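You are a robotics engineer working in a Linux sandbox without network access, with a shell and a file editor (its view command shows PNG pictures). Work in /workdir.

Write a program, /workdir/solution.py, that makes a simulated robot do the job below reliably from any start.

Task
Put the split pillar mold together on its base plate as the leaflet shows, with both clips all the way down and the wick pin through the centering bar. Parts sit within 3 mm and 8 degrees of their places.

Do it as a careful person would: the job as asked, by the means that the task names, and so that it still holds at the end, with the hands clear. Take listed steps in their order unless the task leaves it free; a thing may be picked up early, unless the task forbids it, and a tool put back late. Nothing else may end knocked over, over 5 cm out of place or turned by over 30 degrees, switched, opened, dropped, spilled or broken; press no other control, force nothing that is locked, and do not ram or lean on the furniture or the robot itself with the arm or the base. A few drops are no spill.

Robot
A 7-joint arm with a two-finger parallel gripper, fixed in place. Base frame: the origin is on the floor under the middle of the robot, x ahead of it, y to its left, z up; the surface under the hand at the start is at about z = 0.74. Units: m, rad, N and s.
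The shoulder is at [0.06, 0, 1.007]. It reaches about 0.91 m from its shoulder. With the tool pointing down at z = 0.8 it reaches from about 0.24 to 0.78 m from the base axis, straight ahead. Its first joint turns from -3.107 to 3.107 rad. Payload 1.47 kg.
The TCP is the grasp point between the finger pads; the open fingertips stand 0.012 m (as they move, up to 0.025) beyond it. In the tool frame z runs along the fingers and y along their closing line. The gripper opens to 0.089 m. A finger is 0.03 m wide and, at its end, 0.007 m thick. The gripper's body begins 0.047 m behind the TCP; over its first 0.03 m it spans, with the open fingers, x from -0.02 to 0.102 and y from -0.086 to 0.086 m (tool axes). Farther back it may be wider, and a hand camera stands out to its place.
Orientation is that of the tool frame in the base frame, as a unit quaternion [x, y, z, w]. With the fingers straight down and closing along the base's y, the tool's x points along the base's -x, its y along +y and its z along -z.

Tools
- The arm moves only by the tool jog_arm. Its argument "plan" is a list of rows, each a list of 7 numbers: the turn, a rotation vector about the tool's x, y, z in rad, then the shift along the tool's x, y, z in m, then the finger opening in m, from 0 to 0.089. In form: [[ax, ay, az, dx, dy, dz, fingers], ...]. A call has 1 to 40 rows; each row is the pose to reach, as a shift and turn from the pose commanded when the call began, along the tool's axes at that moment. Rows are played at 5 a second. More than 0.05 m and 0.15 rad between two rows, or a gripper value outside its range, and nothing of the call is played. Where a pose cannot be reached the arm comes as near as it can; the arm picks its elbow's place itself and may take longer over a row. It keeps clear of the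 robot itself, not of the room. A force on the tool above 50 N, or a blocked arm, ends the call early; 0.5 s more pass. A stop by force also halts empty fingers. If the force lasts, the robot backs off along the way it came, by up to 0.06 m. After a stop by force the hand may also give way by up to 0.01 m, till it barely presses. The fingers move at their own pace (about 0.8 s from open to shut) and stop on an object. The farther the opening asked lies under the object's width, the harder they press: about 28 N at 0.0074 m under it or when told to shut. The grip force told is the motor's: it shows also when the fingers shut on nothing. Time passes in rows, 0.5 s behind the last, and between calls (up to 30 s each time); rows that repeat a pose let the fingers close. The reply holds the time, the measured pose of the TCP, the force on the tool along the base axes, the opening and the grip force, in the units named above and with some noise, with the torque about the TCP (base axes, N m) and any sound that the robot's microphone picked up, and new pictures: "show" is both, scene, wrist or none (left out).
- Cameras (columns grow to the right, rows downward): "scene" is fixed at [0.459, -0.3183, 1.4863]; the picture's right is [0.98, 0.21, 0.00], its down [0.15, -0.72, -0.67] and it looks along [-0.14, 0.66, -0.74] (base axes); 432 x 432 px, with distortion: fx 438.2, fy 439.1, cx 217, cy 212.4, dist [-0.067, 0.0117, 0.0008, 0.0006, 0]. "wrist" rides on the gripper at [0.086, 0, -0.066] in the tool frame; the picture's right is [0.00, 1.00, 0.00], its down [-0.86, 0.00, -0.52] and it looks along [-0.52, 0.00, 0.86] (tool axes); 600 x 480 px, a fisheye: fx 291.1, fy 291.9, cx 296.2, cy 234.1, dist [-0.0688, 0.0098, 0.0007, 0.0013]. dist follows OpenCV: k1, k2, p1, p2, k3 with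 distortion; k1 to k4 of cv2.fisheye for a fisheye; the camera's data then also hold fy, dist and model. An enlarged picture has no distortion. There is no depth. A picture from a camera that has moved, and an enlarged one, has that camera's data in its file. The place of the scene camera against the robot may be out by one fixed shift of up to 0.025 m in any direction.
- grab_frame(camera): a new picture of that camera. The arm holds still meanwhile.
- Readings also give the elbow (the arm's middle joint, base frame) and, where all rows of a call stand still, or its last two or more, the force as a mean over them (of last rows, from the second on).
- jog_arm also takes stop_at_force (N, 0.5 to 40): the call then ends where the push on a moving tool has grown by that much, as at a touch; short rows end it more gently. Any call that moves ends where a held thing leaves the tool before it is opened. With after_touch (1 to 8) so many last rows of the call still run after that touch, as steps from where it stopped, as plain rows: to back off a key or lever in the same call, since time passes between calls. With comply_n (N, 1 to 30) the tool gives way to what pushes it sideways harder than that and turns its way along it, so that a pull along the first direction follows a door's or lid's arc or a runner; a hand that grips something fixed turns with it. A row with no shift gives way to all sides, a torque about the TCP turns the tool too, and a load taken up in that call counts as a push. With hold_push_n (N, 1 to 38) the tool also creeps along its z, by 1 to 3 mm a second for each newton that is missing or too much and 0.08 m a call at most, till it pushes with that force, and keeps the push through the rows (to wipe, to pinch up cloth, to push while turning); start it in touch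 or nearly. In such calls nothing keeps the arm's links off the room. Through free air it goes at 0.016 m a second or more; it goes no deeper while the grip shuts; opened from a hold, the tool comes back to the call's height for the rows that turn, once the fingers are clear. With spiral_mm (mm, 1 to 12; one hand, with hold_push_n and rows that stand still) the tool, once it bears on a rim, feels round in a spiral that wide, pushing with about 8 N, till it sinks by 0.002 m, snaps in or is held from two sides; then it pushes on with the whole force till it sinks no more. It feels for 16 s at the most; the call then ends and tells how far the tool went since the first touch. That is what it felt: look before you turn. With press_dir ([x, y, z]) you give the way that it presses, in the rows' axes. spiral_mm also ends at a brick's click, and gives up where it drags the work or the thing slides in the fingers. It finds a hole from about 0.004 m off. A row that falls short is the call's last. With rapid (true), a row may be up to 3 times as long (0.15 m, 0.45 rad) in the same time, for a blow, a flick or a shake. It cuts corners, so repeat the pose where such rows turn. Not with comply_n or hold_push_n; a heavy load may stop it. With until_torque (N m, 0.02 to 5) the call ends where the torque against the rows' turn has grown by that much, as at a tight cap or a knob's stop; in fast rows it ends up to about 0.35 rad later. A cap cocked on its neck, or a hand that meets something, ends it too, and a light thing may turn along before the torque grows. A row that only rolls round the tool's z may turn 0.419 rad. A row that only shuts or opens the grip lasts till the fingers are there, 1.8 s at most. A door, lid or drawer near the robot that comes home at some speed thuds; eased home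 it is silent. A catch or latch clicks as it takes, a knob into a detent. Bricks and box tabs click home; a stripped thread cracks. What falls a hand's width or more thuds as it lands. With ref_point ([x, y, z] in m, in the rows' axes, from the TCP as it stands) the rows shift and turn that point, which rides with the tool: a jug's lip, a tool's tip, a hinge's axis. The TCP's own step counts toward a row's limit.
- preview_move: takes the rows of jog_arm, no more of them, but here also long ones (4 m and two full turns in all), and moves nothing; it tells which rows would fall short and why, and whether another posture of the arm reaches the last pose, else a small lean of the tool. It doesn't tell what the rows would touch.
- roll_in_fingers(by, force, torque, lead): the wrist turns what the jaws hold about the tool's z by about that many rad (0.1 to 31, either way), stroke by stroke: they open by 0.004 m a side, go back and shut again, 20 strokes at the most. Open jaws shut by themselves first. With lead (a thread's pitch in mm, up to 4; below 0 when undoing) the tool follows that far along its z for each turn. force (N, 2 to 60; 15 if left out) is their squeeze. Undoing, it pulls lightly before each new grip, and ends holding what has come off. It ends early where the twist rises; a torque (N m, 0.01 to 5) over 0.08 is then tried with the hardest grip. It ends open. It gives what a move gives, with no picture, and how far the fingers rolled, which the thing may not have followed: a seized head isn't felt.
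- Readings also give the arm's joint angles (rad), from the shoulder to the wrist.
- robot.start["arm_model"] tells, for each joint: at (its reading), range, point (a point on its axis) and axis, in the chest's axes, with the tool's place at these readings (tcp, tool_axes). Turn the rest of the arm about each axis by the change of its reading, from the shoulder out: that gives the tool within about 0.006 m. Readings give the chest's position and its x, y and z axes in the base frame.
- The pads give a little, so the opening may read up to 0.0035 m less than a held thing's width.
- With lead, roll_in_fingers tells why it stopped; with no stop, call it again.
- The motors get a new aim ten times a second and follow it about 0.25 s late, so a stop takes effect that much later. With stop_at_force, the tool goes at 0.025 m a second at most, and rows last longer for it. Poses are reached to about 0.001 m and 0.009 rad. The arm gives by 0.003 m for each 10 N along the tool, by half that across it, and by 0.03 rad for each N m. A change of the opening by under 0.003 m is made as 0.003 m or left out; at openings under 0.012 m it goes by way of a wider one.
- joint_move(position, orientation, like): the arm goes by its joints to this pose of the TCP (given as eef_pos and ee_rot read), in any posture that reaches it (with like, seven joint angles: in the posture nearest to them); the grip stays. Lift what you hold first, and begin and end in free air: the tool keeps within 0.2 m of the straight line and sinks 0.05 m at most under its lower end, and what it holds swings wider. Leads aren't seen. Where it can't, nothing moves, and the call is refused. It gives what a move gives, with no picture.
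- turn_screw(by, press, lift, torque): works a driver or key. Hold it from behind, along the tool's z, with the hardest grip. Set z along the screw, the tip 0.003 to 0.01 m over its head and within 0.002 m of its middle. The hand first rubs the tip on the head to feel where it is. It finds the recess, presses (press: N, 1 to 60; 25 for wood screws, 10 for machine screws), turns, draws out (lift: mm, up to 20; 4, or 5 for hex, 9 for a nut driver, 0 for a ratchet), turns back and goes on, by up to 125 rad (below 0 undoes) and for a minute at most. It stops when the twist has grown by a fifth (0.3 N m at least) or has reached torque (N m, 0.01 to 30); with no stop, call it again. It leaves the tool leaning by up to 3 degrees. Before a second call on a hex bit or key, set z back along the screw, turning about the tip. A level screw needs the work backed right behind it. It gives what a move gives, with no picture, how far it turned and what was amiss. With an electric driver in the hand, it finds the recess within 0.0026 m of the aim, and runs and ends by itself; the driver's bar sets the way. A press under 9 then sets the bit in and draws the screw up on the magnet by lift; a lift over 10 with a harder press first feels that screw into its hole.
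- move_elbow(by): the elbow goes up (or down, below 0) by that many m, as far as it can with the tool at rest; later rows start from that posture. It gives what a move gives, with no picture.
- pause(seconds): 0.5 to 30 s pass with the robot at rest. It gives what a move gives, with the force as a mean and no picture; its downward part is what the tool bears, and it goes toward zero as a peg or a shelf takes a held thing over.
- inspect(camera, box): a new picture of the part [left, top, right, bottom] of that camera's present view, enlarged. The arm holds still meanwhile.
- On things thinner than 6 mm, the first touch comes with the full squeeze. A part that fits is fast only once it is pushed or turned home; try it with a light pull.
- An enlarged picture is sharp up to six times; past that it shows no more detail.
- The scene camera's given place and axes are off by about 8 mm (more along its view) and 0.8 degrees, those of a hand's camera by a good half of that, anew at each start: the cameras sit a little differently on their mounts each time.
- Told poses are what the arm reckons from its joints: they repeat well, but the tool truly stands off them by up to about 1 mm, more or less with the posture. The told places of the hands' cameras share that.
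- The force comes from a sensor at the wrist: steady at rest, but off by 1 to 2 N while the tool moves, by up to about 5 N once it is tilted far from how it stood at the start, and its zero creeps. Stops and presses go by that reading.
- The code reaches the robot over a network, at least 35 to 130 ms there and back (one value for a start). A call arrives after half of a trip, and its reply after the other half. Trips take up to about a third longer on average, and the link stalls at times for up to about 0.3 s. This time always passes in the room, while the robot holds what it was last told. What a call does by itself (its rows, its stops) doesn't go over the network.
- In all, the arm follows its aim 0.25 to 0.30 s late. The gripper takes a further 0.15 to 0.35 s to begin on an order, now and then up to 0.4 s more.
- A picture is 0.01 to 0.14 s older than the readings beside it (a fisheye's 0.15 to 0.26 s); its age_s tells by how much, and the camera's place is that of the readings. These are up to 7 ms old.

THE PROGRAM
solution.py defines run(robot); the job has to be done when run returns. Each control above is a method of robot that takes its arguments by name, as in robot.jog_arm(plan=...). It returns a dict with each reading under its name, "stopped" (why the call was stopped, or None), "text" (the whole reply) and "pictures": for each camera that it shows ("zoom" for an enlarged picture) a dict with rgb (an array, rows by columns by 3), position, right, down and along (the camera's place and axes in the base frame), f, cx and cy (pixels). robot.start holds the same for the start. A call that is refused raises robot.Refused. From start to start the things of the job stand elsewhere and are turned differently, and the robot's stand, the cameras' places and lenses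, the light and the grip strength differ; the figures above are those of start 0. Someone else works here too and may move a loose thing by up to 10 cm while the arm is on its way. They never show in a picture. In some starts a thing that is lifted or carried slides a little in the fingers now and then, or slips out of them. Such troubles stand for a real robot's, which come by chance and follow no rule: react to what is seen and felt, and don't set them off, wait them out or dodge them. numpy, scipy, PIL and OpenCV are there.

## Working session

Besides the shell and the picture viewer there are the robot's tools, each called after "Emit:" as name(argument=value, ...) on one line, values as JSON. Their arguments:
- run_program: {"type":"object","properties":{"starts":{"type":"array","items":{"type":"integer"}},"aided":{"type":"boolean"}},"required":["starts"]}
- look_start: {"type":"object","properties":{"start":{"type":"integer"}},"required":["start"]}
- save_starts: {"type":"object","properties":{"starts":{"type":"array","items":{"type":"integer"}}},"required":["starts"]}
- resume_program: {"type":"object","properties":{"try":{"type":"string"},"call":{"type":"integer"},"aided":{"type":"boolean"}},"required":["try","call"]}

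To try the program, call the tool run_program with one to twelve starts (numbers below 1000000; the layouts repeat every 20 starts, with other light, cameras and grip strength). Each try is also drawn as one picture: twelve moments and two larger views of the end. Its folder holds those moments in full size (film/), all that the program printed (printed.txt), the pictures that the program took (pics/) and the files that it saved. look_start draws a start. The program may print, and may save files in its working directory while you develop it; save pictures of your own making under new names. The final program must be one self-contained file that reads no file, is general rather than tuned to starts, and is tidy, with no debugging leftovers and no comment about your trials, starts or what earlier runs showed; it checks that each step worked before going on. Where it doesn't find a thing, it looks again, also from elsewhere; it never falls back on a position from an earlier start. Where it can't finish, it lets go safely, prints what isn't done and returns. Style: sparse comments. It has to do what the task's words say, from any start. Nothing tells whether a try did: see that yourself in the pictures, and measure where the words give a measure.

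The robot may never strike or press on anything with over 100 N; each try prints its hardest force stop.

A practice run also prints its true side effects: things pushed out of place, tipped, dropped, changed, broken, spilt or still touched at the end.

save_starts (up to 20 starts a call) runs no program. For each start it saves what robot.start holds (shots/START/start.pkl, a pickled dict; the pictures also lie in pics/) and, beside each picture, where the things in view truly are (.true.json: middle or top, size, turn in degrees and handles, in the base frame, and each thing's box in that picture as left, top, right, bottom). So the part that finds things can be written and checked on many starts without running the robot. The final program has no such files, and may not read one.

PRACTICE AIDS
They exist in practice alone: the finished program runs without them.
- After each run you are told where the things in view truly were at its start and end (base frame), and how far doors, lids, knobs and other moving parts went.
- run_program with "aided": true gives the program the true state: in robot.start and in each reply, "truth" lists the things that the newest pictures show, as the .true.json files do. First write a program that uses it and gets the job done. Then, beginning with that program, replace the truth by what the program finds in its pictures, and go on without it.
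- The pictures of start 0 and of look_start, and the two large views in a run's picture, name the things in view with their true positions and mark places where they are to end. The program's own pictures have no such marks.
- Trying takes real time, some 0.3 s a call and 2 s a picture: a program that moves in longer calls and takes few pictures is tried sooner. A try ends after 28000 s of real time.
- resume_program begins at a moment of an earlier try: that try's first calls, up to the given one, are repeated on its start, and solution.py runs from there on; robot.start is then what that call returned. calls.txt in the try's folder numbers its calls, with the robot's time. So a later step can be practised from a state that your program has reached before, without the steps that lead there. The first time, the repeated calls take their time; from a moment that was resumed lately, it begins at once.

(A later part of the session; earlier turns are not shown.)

Emit:
run_program(starts=[100,101,102,103,104,105,106,107,108,109])

```text
start 100: the program ran to its end; ended at 889 s after 608 calls; force stops 0; side effects: none; picture: runs/042_start100/film.png
truly, at the start (base frame, m): mold base plate middle [0.394, 0.378, 0.75], turned -147.0 degrees; mold seal middle [0.195, 0.315, 0.748], turned -1.0 degrees; wick pin middle [0.597, 0.264, 0.82], turned -56.0 degrees; mold half middle [0.24, 0.456, 0.79], turned -23.0 degrees; mold half middle [0.546, 0.179, 0.79], turned 87.0 degrees; mold clip middle [0.349, 0.194, 0.769], turned -90.0 degrees; mold clip middle [0.178, 0.495, 0.769], turned 143.0 degrees; pouring collar middle [0.119, 0.563, 0.754], turned 176.0 degrees; centering bar middle [0.626, 0.057, 0.748], turned -110.0 degrees
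truly, at the end (base frame, m): mold base plate middle [0.394, 0.378, 0.75], turned -147.0 degrees; mold seal middle [0.394, 0.378, 0.761], turned 11.0 degrees; wick pin middle [0.394, 0.378, 0.827], turned -51.0 degrees; mold half middle [0.401, 0.368, 0.803], turned -146.0 degrees; mold half middle [0.387, 0.389, 0.803], turned 34.0 degrees; mold clip middle [0.366, 0.36, 0.8], turned -146.0 degrees; mold clip middle [0.422, 0.397, 0.8], turned 34.0 degrees; pouring collar middle [0.395, 0.379, 0.856], turned 161.0 degrees; centering bar middle [0.395, 0.379, 0.871], turned -147.0 degrees; pillar mold leaflet middle [0.468, 0.639, 0.873], turned -44.0 degrees; wick pin holder middle [0.597, 0.264, 0.751], turned -56.0 degrees
The clip slipped out of the fingers; looking for it.
The clip slipped out of the fingers; looking for it.
The clip slipped out of the fingers; looking for it.
The mold is put together.

start 101: the program ran to its end; ended at 820 s after 569 calls; force stops 0; side effects: none; picture: runs/042_start101/film.png
truly, at the start (base frame, m): mold base plate middle [0.395, 0.257, 0.75], turned -140.0 degrees; mold seal middle [0.269, 0.424, 0.748], turned 81.0 degrees; wick pin middle [0.605, 0.349, 0.82], turned -41.0 degrees; mold half middle [0.352, 0.385, 0.79], turned -42.0 degrees; mold half middle [0.658, 0.151, 0.79], turned 141.0 degrees; mold clip middle [0.355, 0.163, 0.769], turned -25.0 degrees; mold clip middle [0.254, 0.542, 0.769], turned 137.0 degrees; pouring collar middle [0.219, 0.612, 0.754], turned -125.0 degrees; centering bar middle [0.532, 0.111, 0.748], turned -7.0 degrees; pillar mold leaflet middle [0.475, 0.634, 0.873], turned -50.0 degrees; wick pin holder middle [0.605, 0.349, 0.751], turned -41.0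 degrees
truly, at the end (base frame, m): mold base plate middle [0.395, 0.257, 0.75], turned -140.0 degrees; mold seal middle [0.395, 0.257, 0.761], turned 83.0 degrees; wick pin middle [0.395, 0.258, 0.827], turned -45.0 degrees; mold half middle [0.387, 0.267, 0.803], turned 41.0 degrees; mold half middle [0.403, 0.248, 0.803], turned -140.0 degrees; mold clip middle [0.422, 0.28, 0.8], turned 41.0 degrees; mold clip middle [0.37, 0.236, 0.8], turned -140.0 degrees; pouring collar middle [0.396, 0.257, 0.856], turned -128.0 degrees; centering bar middle [0.396, 0.258, 0.871], turned -140.0 degrees; wick pin holder middle [0.605, 0.349, 0.751], turned -41.0 degrees; pillar mold leaflet middle [0.475, 0.634, 0.873], turned -50.0 degrees
The seal slipped out of the fingers; looking for it.
The centering bar slipped out of the fingers; looking for it.
The mold is put together.

start 102: the program ran to its end; ended at 457 s after 329 calls; force stops 0; side effects: none; picture: runs/042_start102/film.png
truly, at the start (base frame, m): mold base plate middle [0.373, 0.152, 0.75], turned 150.0 degrees; mold seal middle [0.581, 0.039, 0.748], turned -47.0 degrees; wick pin middle [0.488, -0.034, 0.82], turned -115.0 degrees; mold half middle [0.498, 0.262, 0.79], turned -94.0 degrees; mold half middle [0.463, -0.267, 0.79], turned 95.0 degrees; mold clip middle [0.435, -0.109, 0.769], turned -75.0 degrees; mold clip middle [0.307, 0.32, 0.769], turned 98.0 degrees; pouring collar middle [0.514, 0.166, 0.754], turned -119.0 degrees; centering bar middle [0.393, 0.003, 0.748], turned 51.0 degrees; wick pin holder middle [0.488, -0.034, 0.751], turned -115.0 degrees; sample candle pair middle [0.77, -0.12, 0.834], turned 90.0 degrees
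truly, at the end (base frame, m): mold base plate middle [0.373, 0.152, 0.75], turned 150.0 degrees; mold seal middle [0.373, 0.152, 0.761], turned -38.0 degrees; wick pin middle [0.373, 0.152, 0.827], turned -110.0 degrees; mold half middle [0.379, 0.162, 0.803], turned -31.0 degrees; mold half middle [0.367, 0.141, 0.803], turned 149.0 degrees; mold clip middle [0.402, 0.134, 0.8], turned -31.0 degrees; mold clip middle [0.345, 0.169, 0.8], turned 149.0 degrees; pouring collar middle [0.374, 0.152, 0.856], turned -130.0 degrees; centering bar middle [0.373, 0.152, 0.871], turned -30.0 degrees; wick pin holder middle [0.488, -0.034, 0.751], turned -115.0 degrees; pillar mold leaflet middle [0.746, 0.263, 0.873], turned -89.0 degrees
The mold is put together.

start 103: the program ran to its end; ended at 843 s after 573 calls; force stops 0; side effects: none; picture: runs/042_start103/film.png
truly, at the start (base frame, m): mold base plate middle [0.369, 0.425, 0.75], turned -20.0 degrees; mold seal middle [0.131, 0.482, 0.748], turned 176.0 degrees; wick pin middle [0.587, 0.472, 0.82], turned -81.0 degrees; mold half middle [0.277, 0.618, 0.79], turned -71.0 degrees; mold half middle [0.636, 0.253, 0.79], turned 116.0 degrees; mold clip middle [0.42, 0.257, 0.769], turned -53.0 degrees; mold clip middle [0.223, 0.556, 0.769], turned -168.0 degrees; pouring collar middle [0.112, 0.619, 0.754], turned 8.0 degrees; centering bar middle [0.482, 0.318, 0.748], turned 130.0 degrees
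truly, at the end (base frame, m): mold base plate middle [0.369, 0.426, 0.75], turned -20.0 degrees; wick pin middle [0.37, 0.425, 0.827], turned -82.0 degrees; mold half middle [0.373, 0.437, 0.803], turned -19.0 degrees; mold half middle [0.365, 0.414, 0.803], turned 161.0 degrees; mold clip middle [0.338, 0.437, 0.8], turned 161.0 degrees; pouring collar middle [0.37, 0.425, 0.856], turned 32.0 degrees; centering bar middle [0.37, 0.425, 0.871], turned 160.0 degrees; pillar mold leaflet middle [0.457, 0.738, 0.873], turned -36.0 degrees; wick pin holder middle [0.587, 0.472, 0.751], turned -81.0 degrees
The clip slipped out of the fingers; looking for it.
The collar slipped out of the fingers; looking for it.
The mold is put together.

start 104: the program ran to its end; ended at 474 s after 333 calls; force stops 0; side effects: none; picture: runs/042_start104/film.png
truly, at the start (base frame, m): mold base plate middle [0.341, 0.288, 0.75], turned 105.0 degrees; mold seal middle [0.24, 0.641, 0.748], turned -163.0 degrees; wick pin middle [0.463, 0.415, 0.82], turned -79.0 degrees; mold half middle [0.263, 0.432, 0.79], turned 1.0 degrees; mold half middle [0.658, 0.229, 0.79], turned 115.0 degrees; mold clip middle [0.483, 0.269, 0.769], turned -63.0 degrees; mold clip middle [0.182, 0.466, 0.769], turned 123.0 degrees; pouring collar middle [0.115, 0.418, 0.754], turned -124.0 degrees; centering bar middle [0.502, 0.049, 0.748], turned 177.0 degrees; wick pin holder middle [0.463, 0.415, 0.751], turned -79.0 degrees; sample candle pair middle [0.735, 0.495, 0.834], turned 135.0 degrees
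truly, at the end (base frame, m): mold base plate middle [0.341, 0.288, 0.75], turned 105.0 degrees; mold seal middle [0.342, 0.289, 0.761], turned -163.0 degrees; wick pin middle [0.342, 0.288, 0.827], turned -79.0 degrees; mold half middle [0.354, 0.291, 0.803], turned -76.0 degrees; mold half middle [0.33, 0.285, 0.803], turned 104.0 degrees; mold clip middle [0.35, 0.256, 0.8], turned -76.0 degrees; mold clip middle [0.334, 0.321, 0.8], turned 104.0 degrees; pouring collar middle [0.342, 0.288, 0.856], turned -114.0 degrees; centering bar middle [0.342, 0.288, 0.871], turned 104.0 degrees; wick pin holder middle [0.463, 0.415, 0.751], turned -79.0 degrees
The mold is put together.

start 105: the program ran to its end; ended at 494 s after 364 calls; force stops 0; side effects: none; picture: runs/042_start105/film.png
truly, at the start (base frame, m): mold base plate middle [0.429, -0.024, 0.75], turned -14.0 degrees; mold seal middle [0.358, 0.114, 0.748], turned -131.0 degrees; wick pin middle [0.648, -0.159, 0.82], turned -86.0 degrees; mold half middle [0.452, 0.099, 0.79], turned -62.0 degrees; mold half middle [0.618, -0.306, 0.79], turned 99.0 degrees; mold clip middle [0.445, -0.254, 0.769], turned -66.0 degrees; mold clip middle [0.452, 0.252, 0.769], turned 89.0 degrees; pouring collar middle [0.569, 0.291, 0.754], turned 10.0 degrees; centering bar middle [0.328, -0.037, 0.748], turned 90.0 degrees; pillar mold leaflet middle [0.731, 0.123, 0.873], turned -94.0 degrees
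truly, at the end (base frame, m): mold base plate middle [0.429, -0.024, 0.75], turned -14.0 degrees; mold seal middle [0.43, -0.024, 0.761], turned -144.0 degrees; wick pin middle [0.43, -0.024, 0.827], turned -88.0 degrees; mold half middle [0.433, -0.012, 0.803], turned -15.0 degrees; mold half middle [0.426, -0.036, 0.803], turned 165.0 degrees; mold clip middle [0.462, -0.033, 0.8], turned -15.0 degrees; mold clip middle [0.397, -0.015, 0.8], turned 165.0 degrees; pouring collar middle [0.429, -0.024, 0.856], turned 7.0 degrees; centering bar middle [0.43, -0.024, 0.871], turned 166.0 degrees; wick pin holder middle [0.648, -0.159, 0.751], turned -86.0 degrees; pillar mold leaflet middle [0.731, 0.123, 0.873], turned -94.0 degrees
The half slipped out of the fingers; looking for it.
The mold is put together.

start 106: the program ran to its end; ended at 463 s after 331 calls; force stops 0; side effects: none; picture: runs/042_start106/film.png
truly, at the start (base frame, m): mold base plate middle [0.214, 0.46, 0.75], turned -47.0 degrees; mold seal middle [0.176, 0.327, 0.748], turned 68.0 degrees; wick pin middle [0.426, 0.31, 0.82], turned -22.0 degrees; mold half middle [0.344, 0.509, 0.79], turned -40.0 degrees; mold half middle [0.618, 0.222, 0.79], turned 118.0 degrees; mold clip middle [0.275, 0.26, 0.769], turned -71.0 degrees; mold clip middle [0.162, 0.605, 0.769], turned 170.0 degrees; pouring collar middle [0.304, 0.372, 0.754], turned 7.0 degrees; centering bar middle [0.52, 0.264, 0.748], turned -130.0 degrees; wick pin holder middle [0.426, 0.31, 0.751], turned -22.0 degrees; sample candle pair middle [0.735, 0.495, 0.834], turned 135.0 degrees
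truly, at the end (base frame, m): mold base plate middle [0.214, 0.46, 0.75], turned -47.0 degrees; mold seal middle [0.215, 0.46, 0.761], turned 65.0 degrees; wick pin middle [0.215, 0.46, 0.827], turned -19.0 degrees; mold half middle [0.224, 0.468, 0.803], turned -47.0 degrees; mold half middle [0.206, 0.452, 0.803], turned 133.0 degrees; mold clip middle [0.238, 0.436, 0.8], turned -47.0 degrees; mold clip middle [0.191, 0.485, 0.8], turned 132.0 degrees; pouring collar middle [0.215, 0.46, 0.856], turned 6.0 degrees; centering bar middle [0.214, 0.46, 0.871], turned -47.0 degrees; pillar mold leaflet middle [0.433, 0.657, 0.873], turned -45.0 degrees; wick pin holder middle [0.426, 0.31, 0.751], turned -22.0 degrees
The mold is put together.

start 107: the program ran to its end; ended at 458 s after 335 calls; force stops 0; side effects: none; picture: runs/042_start107/film.png
truly, at the start (base frame, m): mold base plate middle [0.192, 0.425, 0.75], turned -147.0 degrees; mold seal middle [0.318, 0.532, 0.748], turned 74.0 degrees; wick pin middle [0.5, 0.453, 0.82], turned -25.0 degrees; mold half middle [0.181, 0.603, 0.79], turned -32.0 degrees; mold half middle [0.6, 0.237, 0.79], turned 156.0 degrees; mold clip middle [0.481, 0.352, 0.769], turned -43.0 degrees; mold clip middle [0.176, 0.541, 0.769], turned 124.0 degrees; pouring collar middle [0.436, 0.525, 0.754], turned -144.0 degrees; centering bar middle [0.536, 0.13, 0.748], turned 154.0 degrees; wick pin holder middle [0.5, 0.453, 0.751], turned -25.0 degrees
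truly, at the end (base frame, m): mold base plate middle [0.192, 0.425, 0.75], turned -147.0 degrees; wick pin middle [0.193, 0.425, 0.827], turned -22.0 degrees; mold half middle [0.186, 0.435, 0.803], turned 32.0 degrees; mold half middle [0.199, 0.415, 0.803], turned -148.0 degrees; mold clip middle [0.221, 0.443, 0.8], turned 32.0 degrees; mold clip middle [0.164, 0.408, 0.8], turned -147.0 degrees; pouring collar middle [0.193, 0.425, 0.856], turned -134.0 degrees; centering bar middle [0.193, 0.425, 0.871], turned -147.0 degrees
The mold is put together.

start 108: the program ran to its end; ended at 780 s after 551 calls; force stops 0; side effects: none; picture: runs/042_start108/film.png
truly, at the start (base frame, m): mold base plate middle [0.521, 0.025, 0.75], turned -85.0 degrees; mold seal middle [0.398, 0.057, 0.748], turned -110.0 degrees; wick pin middle [0.655, -0.079, 0.82], turned -111.0 degrees; mold half middle [0.488, 0.213, 0.79], turned -43.0 degrees; mold half middle [0.488, -0.131, 0.79], turned 82.0 degrees; mold clip middle [0.404, -0.088, 0.769], turned -70.0 degrees; mold clip middle [0.523, 0.276, 0.769], turned 115.0 degrees; pouring collar middle [0.409, 0.344, 0.754], turned 73.0 degrees; centering bar middle [0.709, -0.177, 0.748], turned 33.0 degrees; wick pin holder middle [0.655, -0.079, 0.751], turned -111.0 degrees
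truly, at the end (base frame, m): mold base plate middle [0.521, 0.025, 0.75], turned -85.0 degrees; mold seal middle [0.522, 0.025, 0.761], turned -109.0 degrees; wick pin middle [0.521, 0.025, 0.827], turned 79.0 degrees; mold half middle [0.534, 0.025, 0.803], turned -85.0 degrees; mold half middle [0.509, 0.023, 0.803], turned 95.0 degrees; mold clip middle [0.525, -0.009, 0.8], turned -84.0 degrees; mold clip middle [0.519, 0.058, 0.8], turned 95.0 degrees; pouring collar middle [0.522, 0.024, 0.856], turned 13.0 degrees; centering bar middle [0.522, 0.024, 0.871], turned 95.0 degrees; wick pin holder middle [0.655, -0.079, 0.751], turned -111.0 degrees; pillar mold leaflet middle [0.818, 0.192, 0.873], turned -87.0 degrees
The wick pin slipped out of the fingers; looking for it.
The wick pin slipped out of the fingers; looking for it.
The half slipped out of the fingers; looking for it.
The collar slipped out of the fingers; looking for it.
The mold is put together.

start 109: the program ran to its end; ended at 490 s after 346 calls; force stops 0; side effects: none; picture: runs/042_start109/film.png
truly, at the start (base frame, m): mold base plate middle [0.611, -0.309, 0.75], turned -94.0 degrees; mold seal middle [0.45, 0.143, 0.748], turned 79.0 degrees; wick pin middle [0.56, -0.132, 0.82], turned -91.0 degrees; mold half middle [0.521, 0.102, 0.79], turned -109.0 degrees; mold half middle [0.501, -0.254, 0.79], turned 64.0 degrees; mold clip middle [0.419, -0.046, 0.769], turned -93.0 degrees; mold clip middle [0.326, 0.264, 0.769], turned 81.0 degrees; pouring collar middle [0.569, 0.239, 0.754], turned -88.0 degrees; centering bar middle [0.419, -0.369, 0.748], turned 14.0 degrees; wick pin holder middle [0.56, -0.132, 0.751], turned -91.0 degrees
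truly, at the end (base frame, m): mold base plate middle [0.611, -0.309, 0.75], turned -94.0 degrees; mold seal middle [0.612, -0.309, 0.761], turned 69.0 degrees; wick pin middle [0.612, -0.308, 0.827], turned -89.0 degrees; mold half middle [0.624, -0.31, 0.803], turned -94.0 degrees; mold half middle [0.6, -0.308, 0.803], turned 86.0 degrees; mold clip middle [0.61, -0.343, 0.8], turned -94.0 degrees; mold clip middle [0.615, -0.275, 0.8], turned 85.0 degrees; pouring collar middle [0.612, -0.309, 0.856], turned -102.0 degrees; centering bar middle [0.612, -0.308, 0.871], turned 86.0 degrees; wick pin holder middle [0.56, -0.132, 0.751], turned -91.0 degrees; sample candle pair middle [0.82, -0.17, 0.834], turned 90.0 degrees; carousel leaflet middle [0.86, -0.571, 0.873], turned 0.0 degrees
The mold is put together.
```

```bash
cd /workdir/runs/042_start103; ls pics/*.png | tail -12; python3 - <<'E'
import glob,cv2,numpy as np
f=sorted(glob.glob('pics/*.png'))[-9:]
ims=[cv2.resize(cv2.imread(x),(400,400)) for x in f]
cv2.imwrite('/workdir/view/end103.png',np.vstack([np.hstack(ims[i:i+3]) for i in (0,3,6)]))
E
```

```text
pics/598_zoom.png
pics/604_zoom.png
pics/605_zoom.png
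pics/609_zoom.png
pics/611_zoom.png
pics/612_zoom.png
pics/614_zoom.png
pics/615_zoom.png
pics/618_zoom.png
pics/619_zoom.png
pics/621_zoom.png
pics/622_zoom.png
```

View /workdir/view/end103.png

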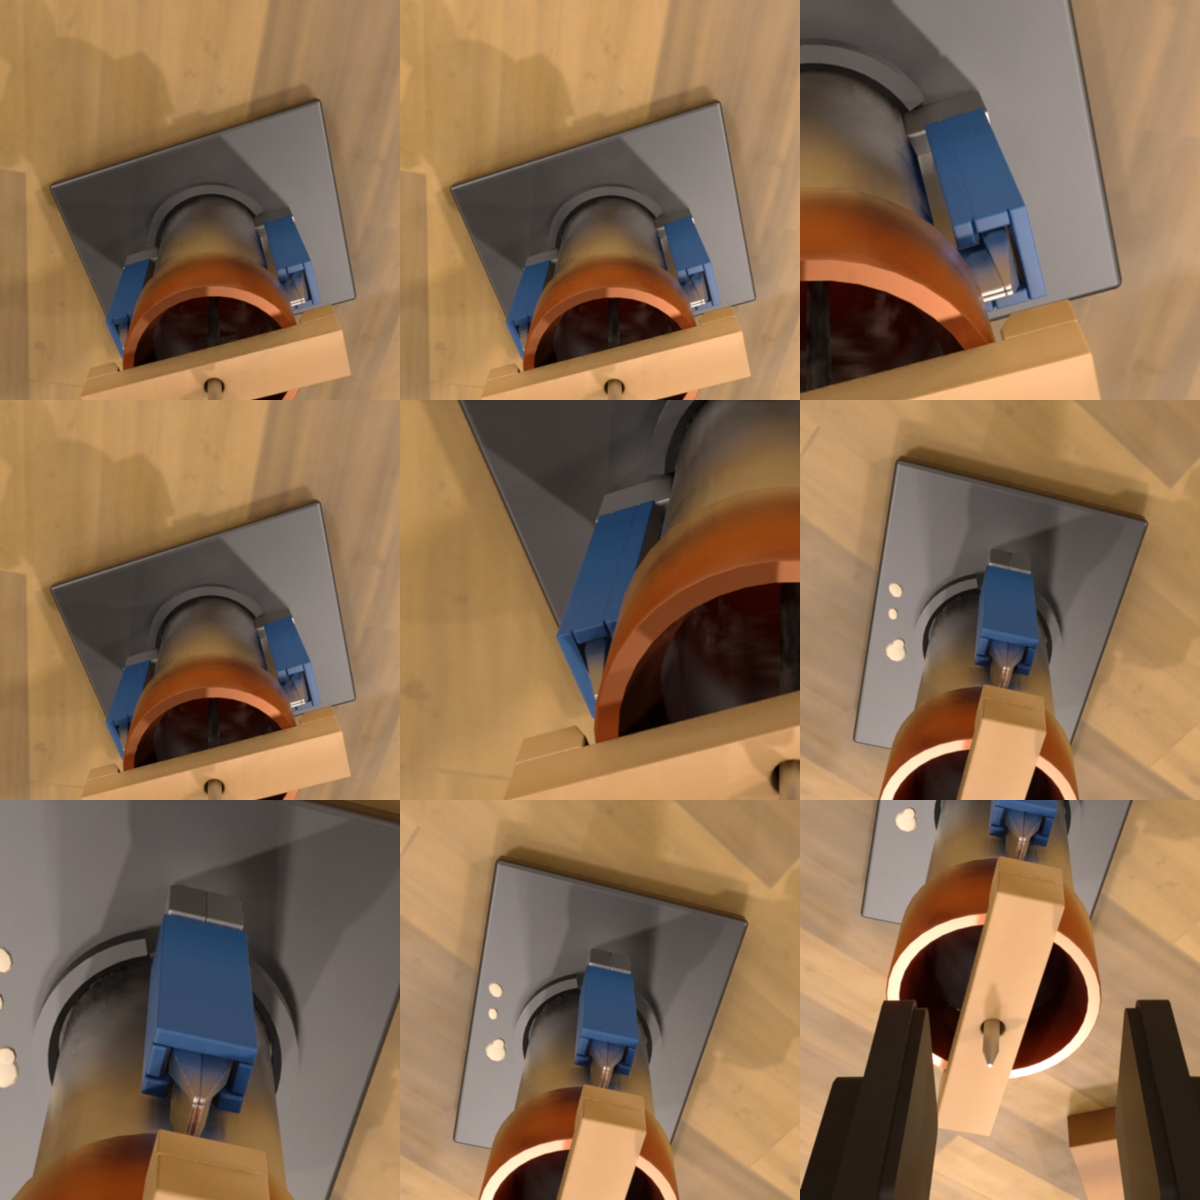

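Emit:
run_program(starts=[110,111,112,113,114,115,116,117,118,119])

```text
start 110: the program ran to its end; ended at 525 s after 368 calls; force stops 0; side effects: none; picture: runs/043_start110/film.png
truly, at the start (base frame, m): mold base plate middle [0.447, 0.438, 0.75], turned 45.0 degrees; mold seal middle [0.273, 0.272, 0.748], turned 138.0 degrees; wick pin middle [0.539, 0.299, 0.82], turned -48.0 degrees; mold half middle [0.362, 0.508, 0.79], turned -30.0 degrees; mold half middle [0.602, 0.215, 0.79], turned 96.0 degrees; mold clip middle [0.46, 0.231, 0.769], turned -30.0 degrees; mold clip middle [0.236, 0.595, 0.769], turned 119.0 degrees; pouring collar middle [0.317, 0.649, 0.754], turned -22.0 degrees; centering bar middle [0.648, 0.3, 0.748], turned -169.0 degrees; fall candle middle [-0.08, 0.754, 0.824], turned -41.0 degrees
truly, at the end (base frame, m): mold base plate middle [0.447, 0.438, 0.75], turned 45.0 degrees; mold seal middle [0.447, 0.438, 0.761], turned 102.0 degrees; wick pin middle [0.447, 0.438, 0.827], turned -44.0 degrees; mold half middle [0.455, 0.429, 0.803], turned -136.0 degrees; mold half middle [0.438, 0.447, 0.803], turned 44.0 degrees; mold clip middle [0.423, 0.415, 0.8], turned -136.0 degrees; mold clip middle [0.471, 0.462, 0.8], turned 44.0 degrees; pouring collar middle [0.446, 0.438, 0.856], turned -9.0 degrees; centering bar middle [0.447, 0.438, 0.871], turned -135.0 degrees; wick pin holder middle [0.539, 0.299, 0.751], turned -48.0 degrees; pillar mold leaflet middle [0.448, 0.744, 0.873], turned -44.0 degrees; sample candle pair middle [0.735, 0.495, 0.834], turned 135.0 degrees
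The mold is put together.

start 111: the program ran to its end; ended at 527 s after 364 calls; force stops 0; side effects: none; picture: runs/043_start111/film.png
truly, at the start (base frame, m): mold base plate middle [0.341, 0.346, 0.75], turned 99.0 degrees; mold seal middle [0.279, 0.502, 0.748], turned 35.0 degrees; wick pin middle [0.605, 0.317, 0.82], turned -77.0 degrees; mold half middle [0.358, 0.506, 0.79], turned -44.0 degrees; mold half middle [0.66, 0.204, 0.79], turned 152.0 degrees; mold clip middle [0.53, 0.231, 0.769], turned -38.0 degrees; mold clip middle [0.22, 0.449, 0.769], turned 176.0 degrees; pouring collar middle [0.181, 0.649, 0.754], turned -144.0 degrees; centering bar middle [0.566, 0.177, 0.748], turned -152.0 degrees; wick pin holder middle [0.605, 0.317, 0.751], turned -77.0 degrees; pillar mold leaflet middle [0.474, 0.637, 0.873], turned -41.0 degrees
truly, at the end (base frame, m): mold base plate middle [0.341, 0.346, 0.75], turned 99.0 degrees; mold seal middle [0.341, 0.347, 0.761], turned 38.0 degrees; wick pin middle [0.342, 0.347, 0.827], turned -86.0 degrees; mold half middle [0.354, 0.349, 0.803], turned -82.0 degrees; mold half middle [0.329, 0.345, 0.803], turned 98.0 degrees; mold clip middle [0.346, 0.313, 0.8], turned -82.0 degrees; mold clip middle [0.336, 0.381, 0.8], turned 98.0 degrees; pouring collar middle [0.341, 0.347, 0.856], turned -135.0 degrees; centering bar middle [0.342, 0.346, 0.871], turned -81.0 degrees; pillar mold leaflet middle [0.474, 0.637, 0.873], turned -41.0 degrees; wick pin holder middle [0.605, 0.317, 0.751], turned -77.0 degrees
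The half slipped out of the fingers; looking for it.
The mold is put together.

start 112: the program ran to its end; ended at 462 s after 330 calls; force stops 0; side effects: none; picture: runs/043_start112/film.png
truly, at the start (base frame, m): mold base plate middle [0.412, -0.076, 0.75], turned -21.0 degrees; mold seal middle [0.398, 0.127, 0.748], turned -65.0 degrees; wick pin middle [0.6, -0.229, 0.82], turned -86.0 degrees; mold half middle [0.553, 0.158, 0.79], turned -73.0 degrees; mold half middle [0.527, -0.214, 0.79], turned 85.0 degrees; mold clip middle [0.525, -0.117, 0.769], turned -67.0 degrees; mold clip middle [0.475, 0.137, 0.769], turned 80.0 degrees; pouring collar middle [0.579, 0.335, 0.754], turned 173.0 degrees; centering bar middle [0.599, -0.023, 0.748], turned -53.0 degrees; fall candle middle [0.427, 0.54, 0.824], turned -86.0 degrees
truly, at the end (base frame, m): mold base plate middle [0.412, -0.076, 0.75], turned -21.0 degrees; mold seal middle [0.412, -0.076, 0.761], turned -39.0 degrees; wick pin middle [0.412, -0.075, 0.827], turned -79.0 degrees; mold half middle [0.417, -0.065, 0.803], turned -21.0 degrees; mold half middle [0.408, -0.088, 0.803], turned 159.0 degrees; mold clip middle [0.444, -0.088, 0.8], turned -21.0 degrees; mold clip middle [0.382, -0.064, 0.8], turned 159.0 degrees; pouring collar middle [0.413, -0.076, 0.856], turned 165.0 degrees; centering bar middle [0.412, -0.076, 0.871], turned -21.0 degrees; wick pin holder middle [0.6, -0.229, 0.751], turned -86.0 degrees
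The mold is put together.

start 113: the program ran to its end; ended at 455 s after 338 calls; force stops 0; side effects: none; picture: runs/043_start113/film.png
truly, at the start (base frame, m): mold base plate middle [0.337, 0.358, 0.75], turned -15.0 degrees; mold seal middle [0.333, 0.532, 0.748], turned -102.0 degrees; wick pin middle [0.513, 0.417, 0.82], turned -45.0 degrees; mold half middle [0.228, 0.575, 0.79], turned -22.0 degrees; mold half middle [0.504, 0.236, 0.79], turned 146.0 degrees; mold clip middle [0.491, 0.321, 0.769], turned -69.0 degrees; mold clip middle [0.246, 0.464, 0.769], turned 151.0 degrees; pouring collar middle [0.274, 0.735, 0.754], turned 167.0 degrees; centering bar middle [0.517, 0.136, 0.748], turned 111.0 degrees; wick pin holder middle [0.513, 0.417, 0.751], turned -45.0 degrees
truly, at the end (base frame, m): mold base plate middle [0.337, 0.358, 0.75], turned -15.0 degrees; wick pin middle [0.338, 0.358, 0.827], turned -44.0 degrees; mold half middle [0.341, 0.37, 0.803], turned -14.0 degrees; mold half middle [0.334, 0.346, 0.803], turned 166.0 degrees; mold clip middle [0.305, 0.366, 0.8], turned 166.0 degrees; pouring collar middle [0.338, 0.358, 0.856], turned 164.0 degrees; centering bar middle [0.339, 0.358, 0.871], turned 165.0 degrees; wick pin holder middle [0.513, 0.417, 0.751], turned -45.0 degrees
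The mold is put together.

start 114: the program ran to its end; ended at 639 s after 456 calls; force stops 0; side effects: none; picture: runs/043_start114/film.png
truly, at the start (base frame, m): mold base plate middle [0.569, -0.012, 0.75], turned -21.0 degrees; mold seal middle [0.475, -0.131, 0.748], turned 9.0 degrees; wick pin middle [0.648, -0.171, 0.82], turned -55.0 degrees; mold half middle [0.48, 0.188, 0.79], turned -77.0 degrees; mold half middle [0.454, -0.259, 0.79], turned 65.0 degrees; mold clip middle [0.521, -0.192, 0.769], turned -107.0 degrees; mold clip middle [0.367, 0.167, 0.769], turned 102.0 degrees; pouring collar middle [0.54, 0.38, 0.754], turned -36.0 degrees; centering bar middle [0.372, 0.051, 0.748], turned -93.0 degrees; wick pin holder middle [0.648, -0.171, 0.751], turned -55.0 degrees
truly, at the end (base frame, m): mold base plate middle [0.569, -0.012, 0.75], turned -21.0 degrees; wick pin middle [0.569, -0.012, 0.827], turned -61.0 degrees; mold half middle [0.574, -0.001, 0.803], turned -22.0 degrees; mold half middle [0.565, -0.023, 0.803], turned 158.0 degrees; mold clip middle [0.6, -0.025, 0.8], turned -22.0 degrees; mold clip middle [0.538, 0.001, 0.8], turned 159.0 degrees; pouring collar middle [0.569, -0.012, 0.856], turned -21.0 degrees; centering bar middle [0.57, -0.013, 0.871], turned -21.0 degrees; wick pin holder middle [0.648, -0.171, 0.751], turned -55.0 degrees; pillar mold leaflet middle [0.826, 0.181, 0.873], turned -94.0 degrees; sample candle pair middle [0.82, -0.17, 0.834], turned 90.0 degrees
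The clip slipped out of the fingers; looking for it.
The centering bar slipped out of the fingers; looking for it.
The mold is put together.

start 115: the program ran to its end; ended at 506 s after 362 calls; force stops 0; side effects: none; picture: runs/043_start115/film.png
truly, at the start (base frame, m): mold base plate middle [0.479, 0.384, 0.75], turned 43.0 degrees; mold seal middle [0.347, 0.345, 0.748], turned -172.0 degrees; wick pin middle [0.623, 0.268, 0.82], turned -82.0 degrees; mold half middle [0.496, 0.526, 0.79], turned -21.0 degrees; mold half middle [0.777, 0.283, 0.79], turned 125.0 degrees; mold clip middle [0.535, 0.304, 0.769], turned -83.0 degrees; mold clip middle [0.371, 0.625, 0.769], turned 131.0 degrees; pouring collar middle [0.192, 0.658, 0.754], turned 91.0 degrees; centering bar middle [0.622, 0.131, 0.748], turned 18.0 degrees; wick pin holder middle [0.623, 0.268, 0.751], turned -82.0 degrees
truly, at the end (base frame, m): mold base plate middle [0.479, 0.384, 0.75], turned 43.0 degrees; mold seal middle [0.479, 0.384, 0.761], turned -178.0 degrees; wick pin middle [0.48, 0.384, 0.827], turned -82.0 degrees; mold half middle [0.471, 0.393, 0.803], turned 43.0 degrees; mold half middle [0.488, 0.375, 0.803], turned -137.0 degrees; mold clip middle [0.455, 0.361, 0.8], turned -137.0 degrees; mold clip middle [0.504, 0.407, 0.8], turned 43.0 degrees; pouring collar middle [0.479, 0.384, 0.856], turned 105.0 degrees; centering bar middle [0.479, 0.384, 0.871], turned 43.0 degrees; wick pin holder middle [0.623, 0.268, 0.751], turned -82.0 degrees
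The mold is put together.

start 116: the program ran to its end; ended at 552 s after 394 calls; force stops 0; side effects: none; picture: runs/043_start116/film.png
truly, at the start (base frame, m): mold base plate middle [0.568, -0.04, 0.75], turned 74.0 degrees; mold seal middle [0.348, -0.126, 0.748], turned -151.0 degrees; wick pin middle [0.632, -0.191, 0.82], turned -113.0 degrees; mold half middle [0.508, 0.101, 0.79], turned -60.0 degrees; mold half middle [0.482, -0.274, 0.79], turned 50.0 degrees; mold clip middle [0.503, -0.196, 0.769], turned -132.0 degrees; mold clip middle [0.394, 0.237, 0.769], turned 90.0 degrees; pouring collar middle [0.364, 0.068, 0.754], turned -169.0 degrees; centering bar middle [0.446, -0.441, 0.748], turned 126.0 degrees; wick pin holder middle [0.632, -0.191, 0.751], turned -113.0 degrees
truly, at the end (base frame, m): mold base plate middle [0.568, -0.04, 0.75], turned 74.0 degrees; wick pin middle [0.568, -0.04, 0.827], turned -109.0 degrees; mold half middle [0.58, -0.044, 0.803], turned -107.0 degrees; mold half middle [0.557, -0.036, 0.803], turned 73.0 degrees; mold clip middle [0.559, -0.072, 0.8], turned -107.0 degrees; mold clip middle [0.579, -0.008, 0.8], turned 73.0 degrees; pouring collar middle [0.569, -0.04, 0.856], turned 150.0 degrees; centering bar middle [0.568, -0.041, 0.871], turned 74.0 degrees; wick pin holder middle [0.632, -0.191, 0.751], turned -113.0 degrees; pillar mold leaflet middle [0.796, 0.113, 0.873], turned -91.0 degrees; sample candle pair middle [0.82, -0.22, 0.834], turned 90.0 degrees
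The collar slipped out of the fingers; looking for it.
The mold is put together.

start 117: the program ran to its end; ended at 515 s after 386 calls; force stops 0; side effects: none; picture: runs/043_start117/film.png
truly, at the start (base frame, m): mold base plate middle [0.378, 0.412, 0.75], turned 177.0 degrees; mold seal middle [0.538, 0.384, 0.748], turned 92.0 degrees; wick pin middle [0.609, 0.436, 0.82], turned -82.0 degrees; mold half middle [0.211, 0.491, 0.79], turned -26.0 degrees; mold half middle [0.469, 0.141, 0.79], turned 145.0 degrees; mold clip middle [0.408, 0.278, 0.769], turned -72.0 degrees; mold clip middle [0.061, 0.449, 0.769], turned -177.0 degrees; pouring collar middle [0.262, 0.604, 0.754], turned 150.0 degrees; centering bar middle [0.578, 0.14, 0.748], turned 70.0 degrees
truly, at the end (base frame, m): mold base plate middle [0.378, 0.412, 0.75], turned 177.0 degrees; wick pin middle [0.378, 0.412, 0.827], turned -80.0 degrees; mold half middle [0.379, 0.425, 0.803], turned -3.0 degrees; mold half middle [0.378, 0.4, 0.803], turned 177.0 degrees; mold clip middle [0.412, 0.411, 0.8], turned -2.0 degrees; mold clip middle [0.345, 0.414, 0.8], turned 177.0 degrees; pouring collar middle [0.379, 0.412, 0.856], turned 147.0 degrees; centering bar middle [0.379, 0.412, 0.871], turned -3.0 degrees; wick pin holder middle [0.609, 0.436, 0.751], turned -82.0 degrees; pillar mold leaflet middle [0.455, 0.773, 0.873], turned -45.0 degrees
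The mold is put together.

start 118: the program ran to its end; ended at 514 s after 353 calls; force stops 0; side effects: none; picture: runs/043_start118/film.png
truly, at the start (base frame, m): mold base plate middle [0.238, 0.386, 0.75], turned 119.0 degrees; mold seal middle [0.126, 0.641, 0.748], turned -111.0 degrees; wick pin middle [0.418, 0.47, 0.82], turned -73.0 degrees; mold half middle [0.232, 0.636, 0.79], turned -49.0 degrees; mold half middle [0.385, 0.207, 0.79], turned 93.0 degrees; mold clip middle [0.439, 0.397, 0.769], turned -38.0 degrees; mold clip middle [0.031, 0.534, 0.769], turned 126.0 degrees; pouring collar middle [0.083, 0.47, 0.754], turned -78.0 degrees; centering bar middle [0.567, 0.42, 0.748], turned 161.0 degrees; wick pin holder middle [0.418, 0.47, 0.751], turned -73.0 degrees; sample candle pair middle [0.629, 0.601, 0.834], turned 135.0 degrees
truly, at the end (base frame, m): mold base plate middle [0.238, 0.386, 0.75], turned 119.0 degrees; mold seal middle [0.238, 0.386, 0.761], turned -111.0 degrees; wick pin middle [0.238, 0.386, 0.827], turned -80.0 degrees; mold half middle [0.248, 0.393, 0.803], turned -61.0 degrees; mold half middle [0.227, 0.381, 0.803], turned 119.0 degrees; mold clip middle [0.254, 0.357, 0.8], turned -61.0 degrees; mold clip middle [0.222, 0.416, 0.8], turned 118.0 degrees; pouring collar middle [0.238, 0.387, 0.856], turned -73.0 degrees; centering bar middle [0.237, 0.386, 0.871], turned 119.0 degrees; wick pin holder middle [0.418, 0.47, 0.751], turned -73.0 degrees
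The mold is put together.

start 119: the program ran to its end; ended at 474 s after 326 calls; force stops 0; side effects: none; picture: runs/043_start119/film.png
truly, at the start (base frame, m): mold base plate middle [0.459, 0.049, 0.75], turned -80.0 degrees; mold seal middle [0.591, -0.029, 0.748], turned -70.0 degrees; wick pin middle [0.603, -0.144, 0.82], turned -82.0 degrees; mold half middle [0.556, 0.079, 0.79], turned -80.0 degrees; mold half middle [0.471, -0.182, 0.79], turned 110.0 degrees; mold clip middle [0.527, -0.057, 0.769], turned -71.0 degrees; mold clip middle [0.518, 0.261, 0.769], turned 72.0 degrees; pouring collar middle [0.437, 0.211, 0.754], turned -20.0 degrees; centering bar middle [0.364, -0.036, 0.748], turned -106.0 degrees; pillar mold leaflet middle [0.795, 0.155, 0.873], turned -92.0 degrees; fall candle middle [0.427, 0.59, 0.824], turned -86.0 degrees
truly, at the end (base frame, m): mold base plate middle [0.459, 0.049, 0.75], turned -80.0 degrees; mold seal middle [0.46, 0.049, 0.761], turned -74.0 degrees; wick pin middle [0.46, 0.049, 0.827], turned -67.0 degrees; mold half middle [0.472, 0.051, 0.803], turned -80.0 degrees; mold half middle [0.448, 0.047, 0.803], turned 100.0 degrees; mold clip middle [0.466, 0.016, 0.8], turned -79.0 degrees; mold clip middle [0.454, 0.082, 0.8], turned 100.0 degrees; pouring collar middle [0.46, 0.049, 0.856], turned -26.0 degrees; centering bar middle [0.46, 0.049, 0.871], turned -80.0 degrees; wick pin holder middle [0.603, -0.144, 0.751], turned -82.0 degrees; pillar mold leaflet middle [0.795, 0.155, 0.873], turned -92.0 degrees
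The mold is put together.
```

```bash
cd /workdir/runs; python3 - <<'E'
import glob,cv2,numpy as np
ims=[]
def add(f,t):
    im=cv2.resize(cv2.imread(f),(280,280),interpolation=cv2.INTER_AREA); cv2.putText(im,t,(5,20),0,0.7,(0,255,255),2); ims.append(im)
for d in sorted(glob.glob('04[23]_*')): add(sorted(glob.glob(d+'/pics/*zoom.png'))[-1],d[-3:])
for f in sorted(glob.glob('043_start113/pics/*zoom.png'))[-9:][::2][:4]+[sorted(glob.glob('043_start113/pics/*zoom.png'))[-7]]: add(f,'113')
cv2.imwrite('/workdir/view/ends.png',np.vstack([np.hstack(ims[i:i+5]) for i in range(0,25,5)]))
E
grep -c slipped 04[23]*/printed.txt | awk -F: '{n+=$2; k+=$2>0} END{print n" slips in "k" tries"}'; md5sum ../solution.py 043_start119/solution.py
```

```text
16 slips in 8 tries
c680719f90b6f369e14a8e08cad2d6e5  ../solution.py
c680719f90b6f369e14a8e08cad2d6e5  043_start119/solution.py
```

View /workdir/view/ends.png

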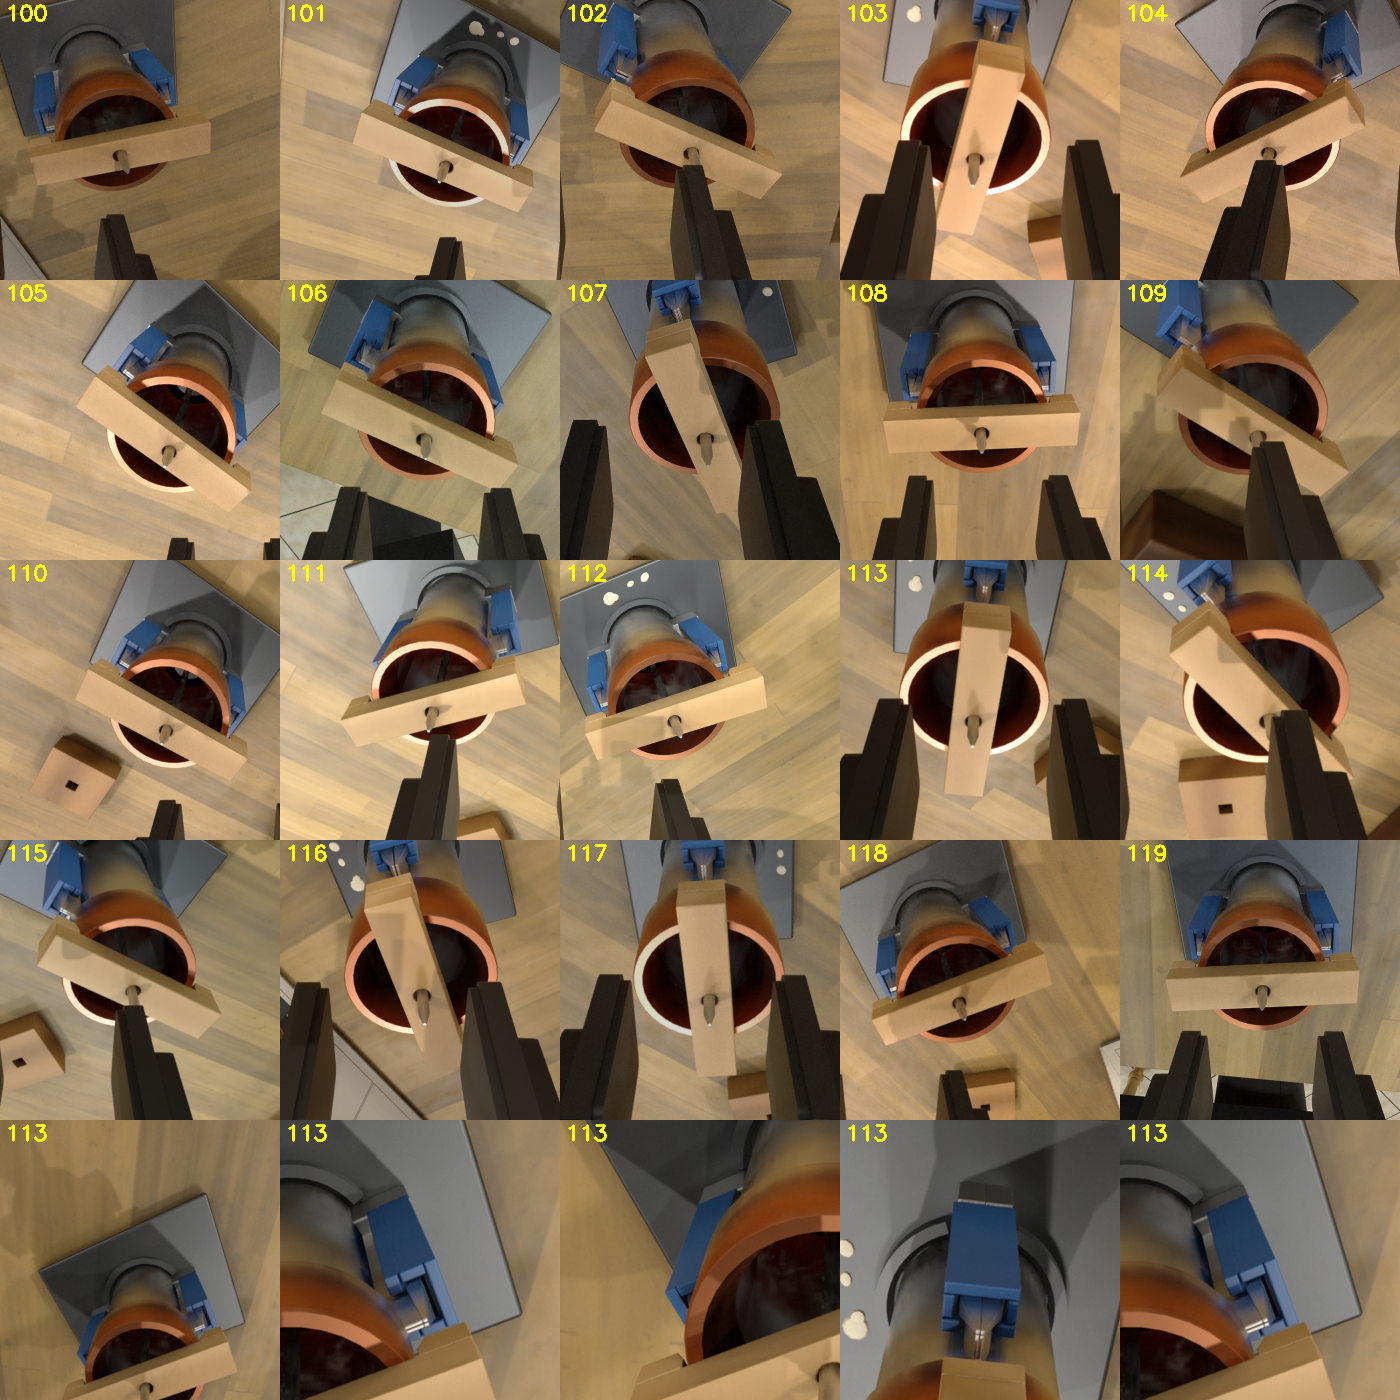

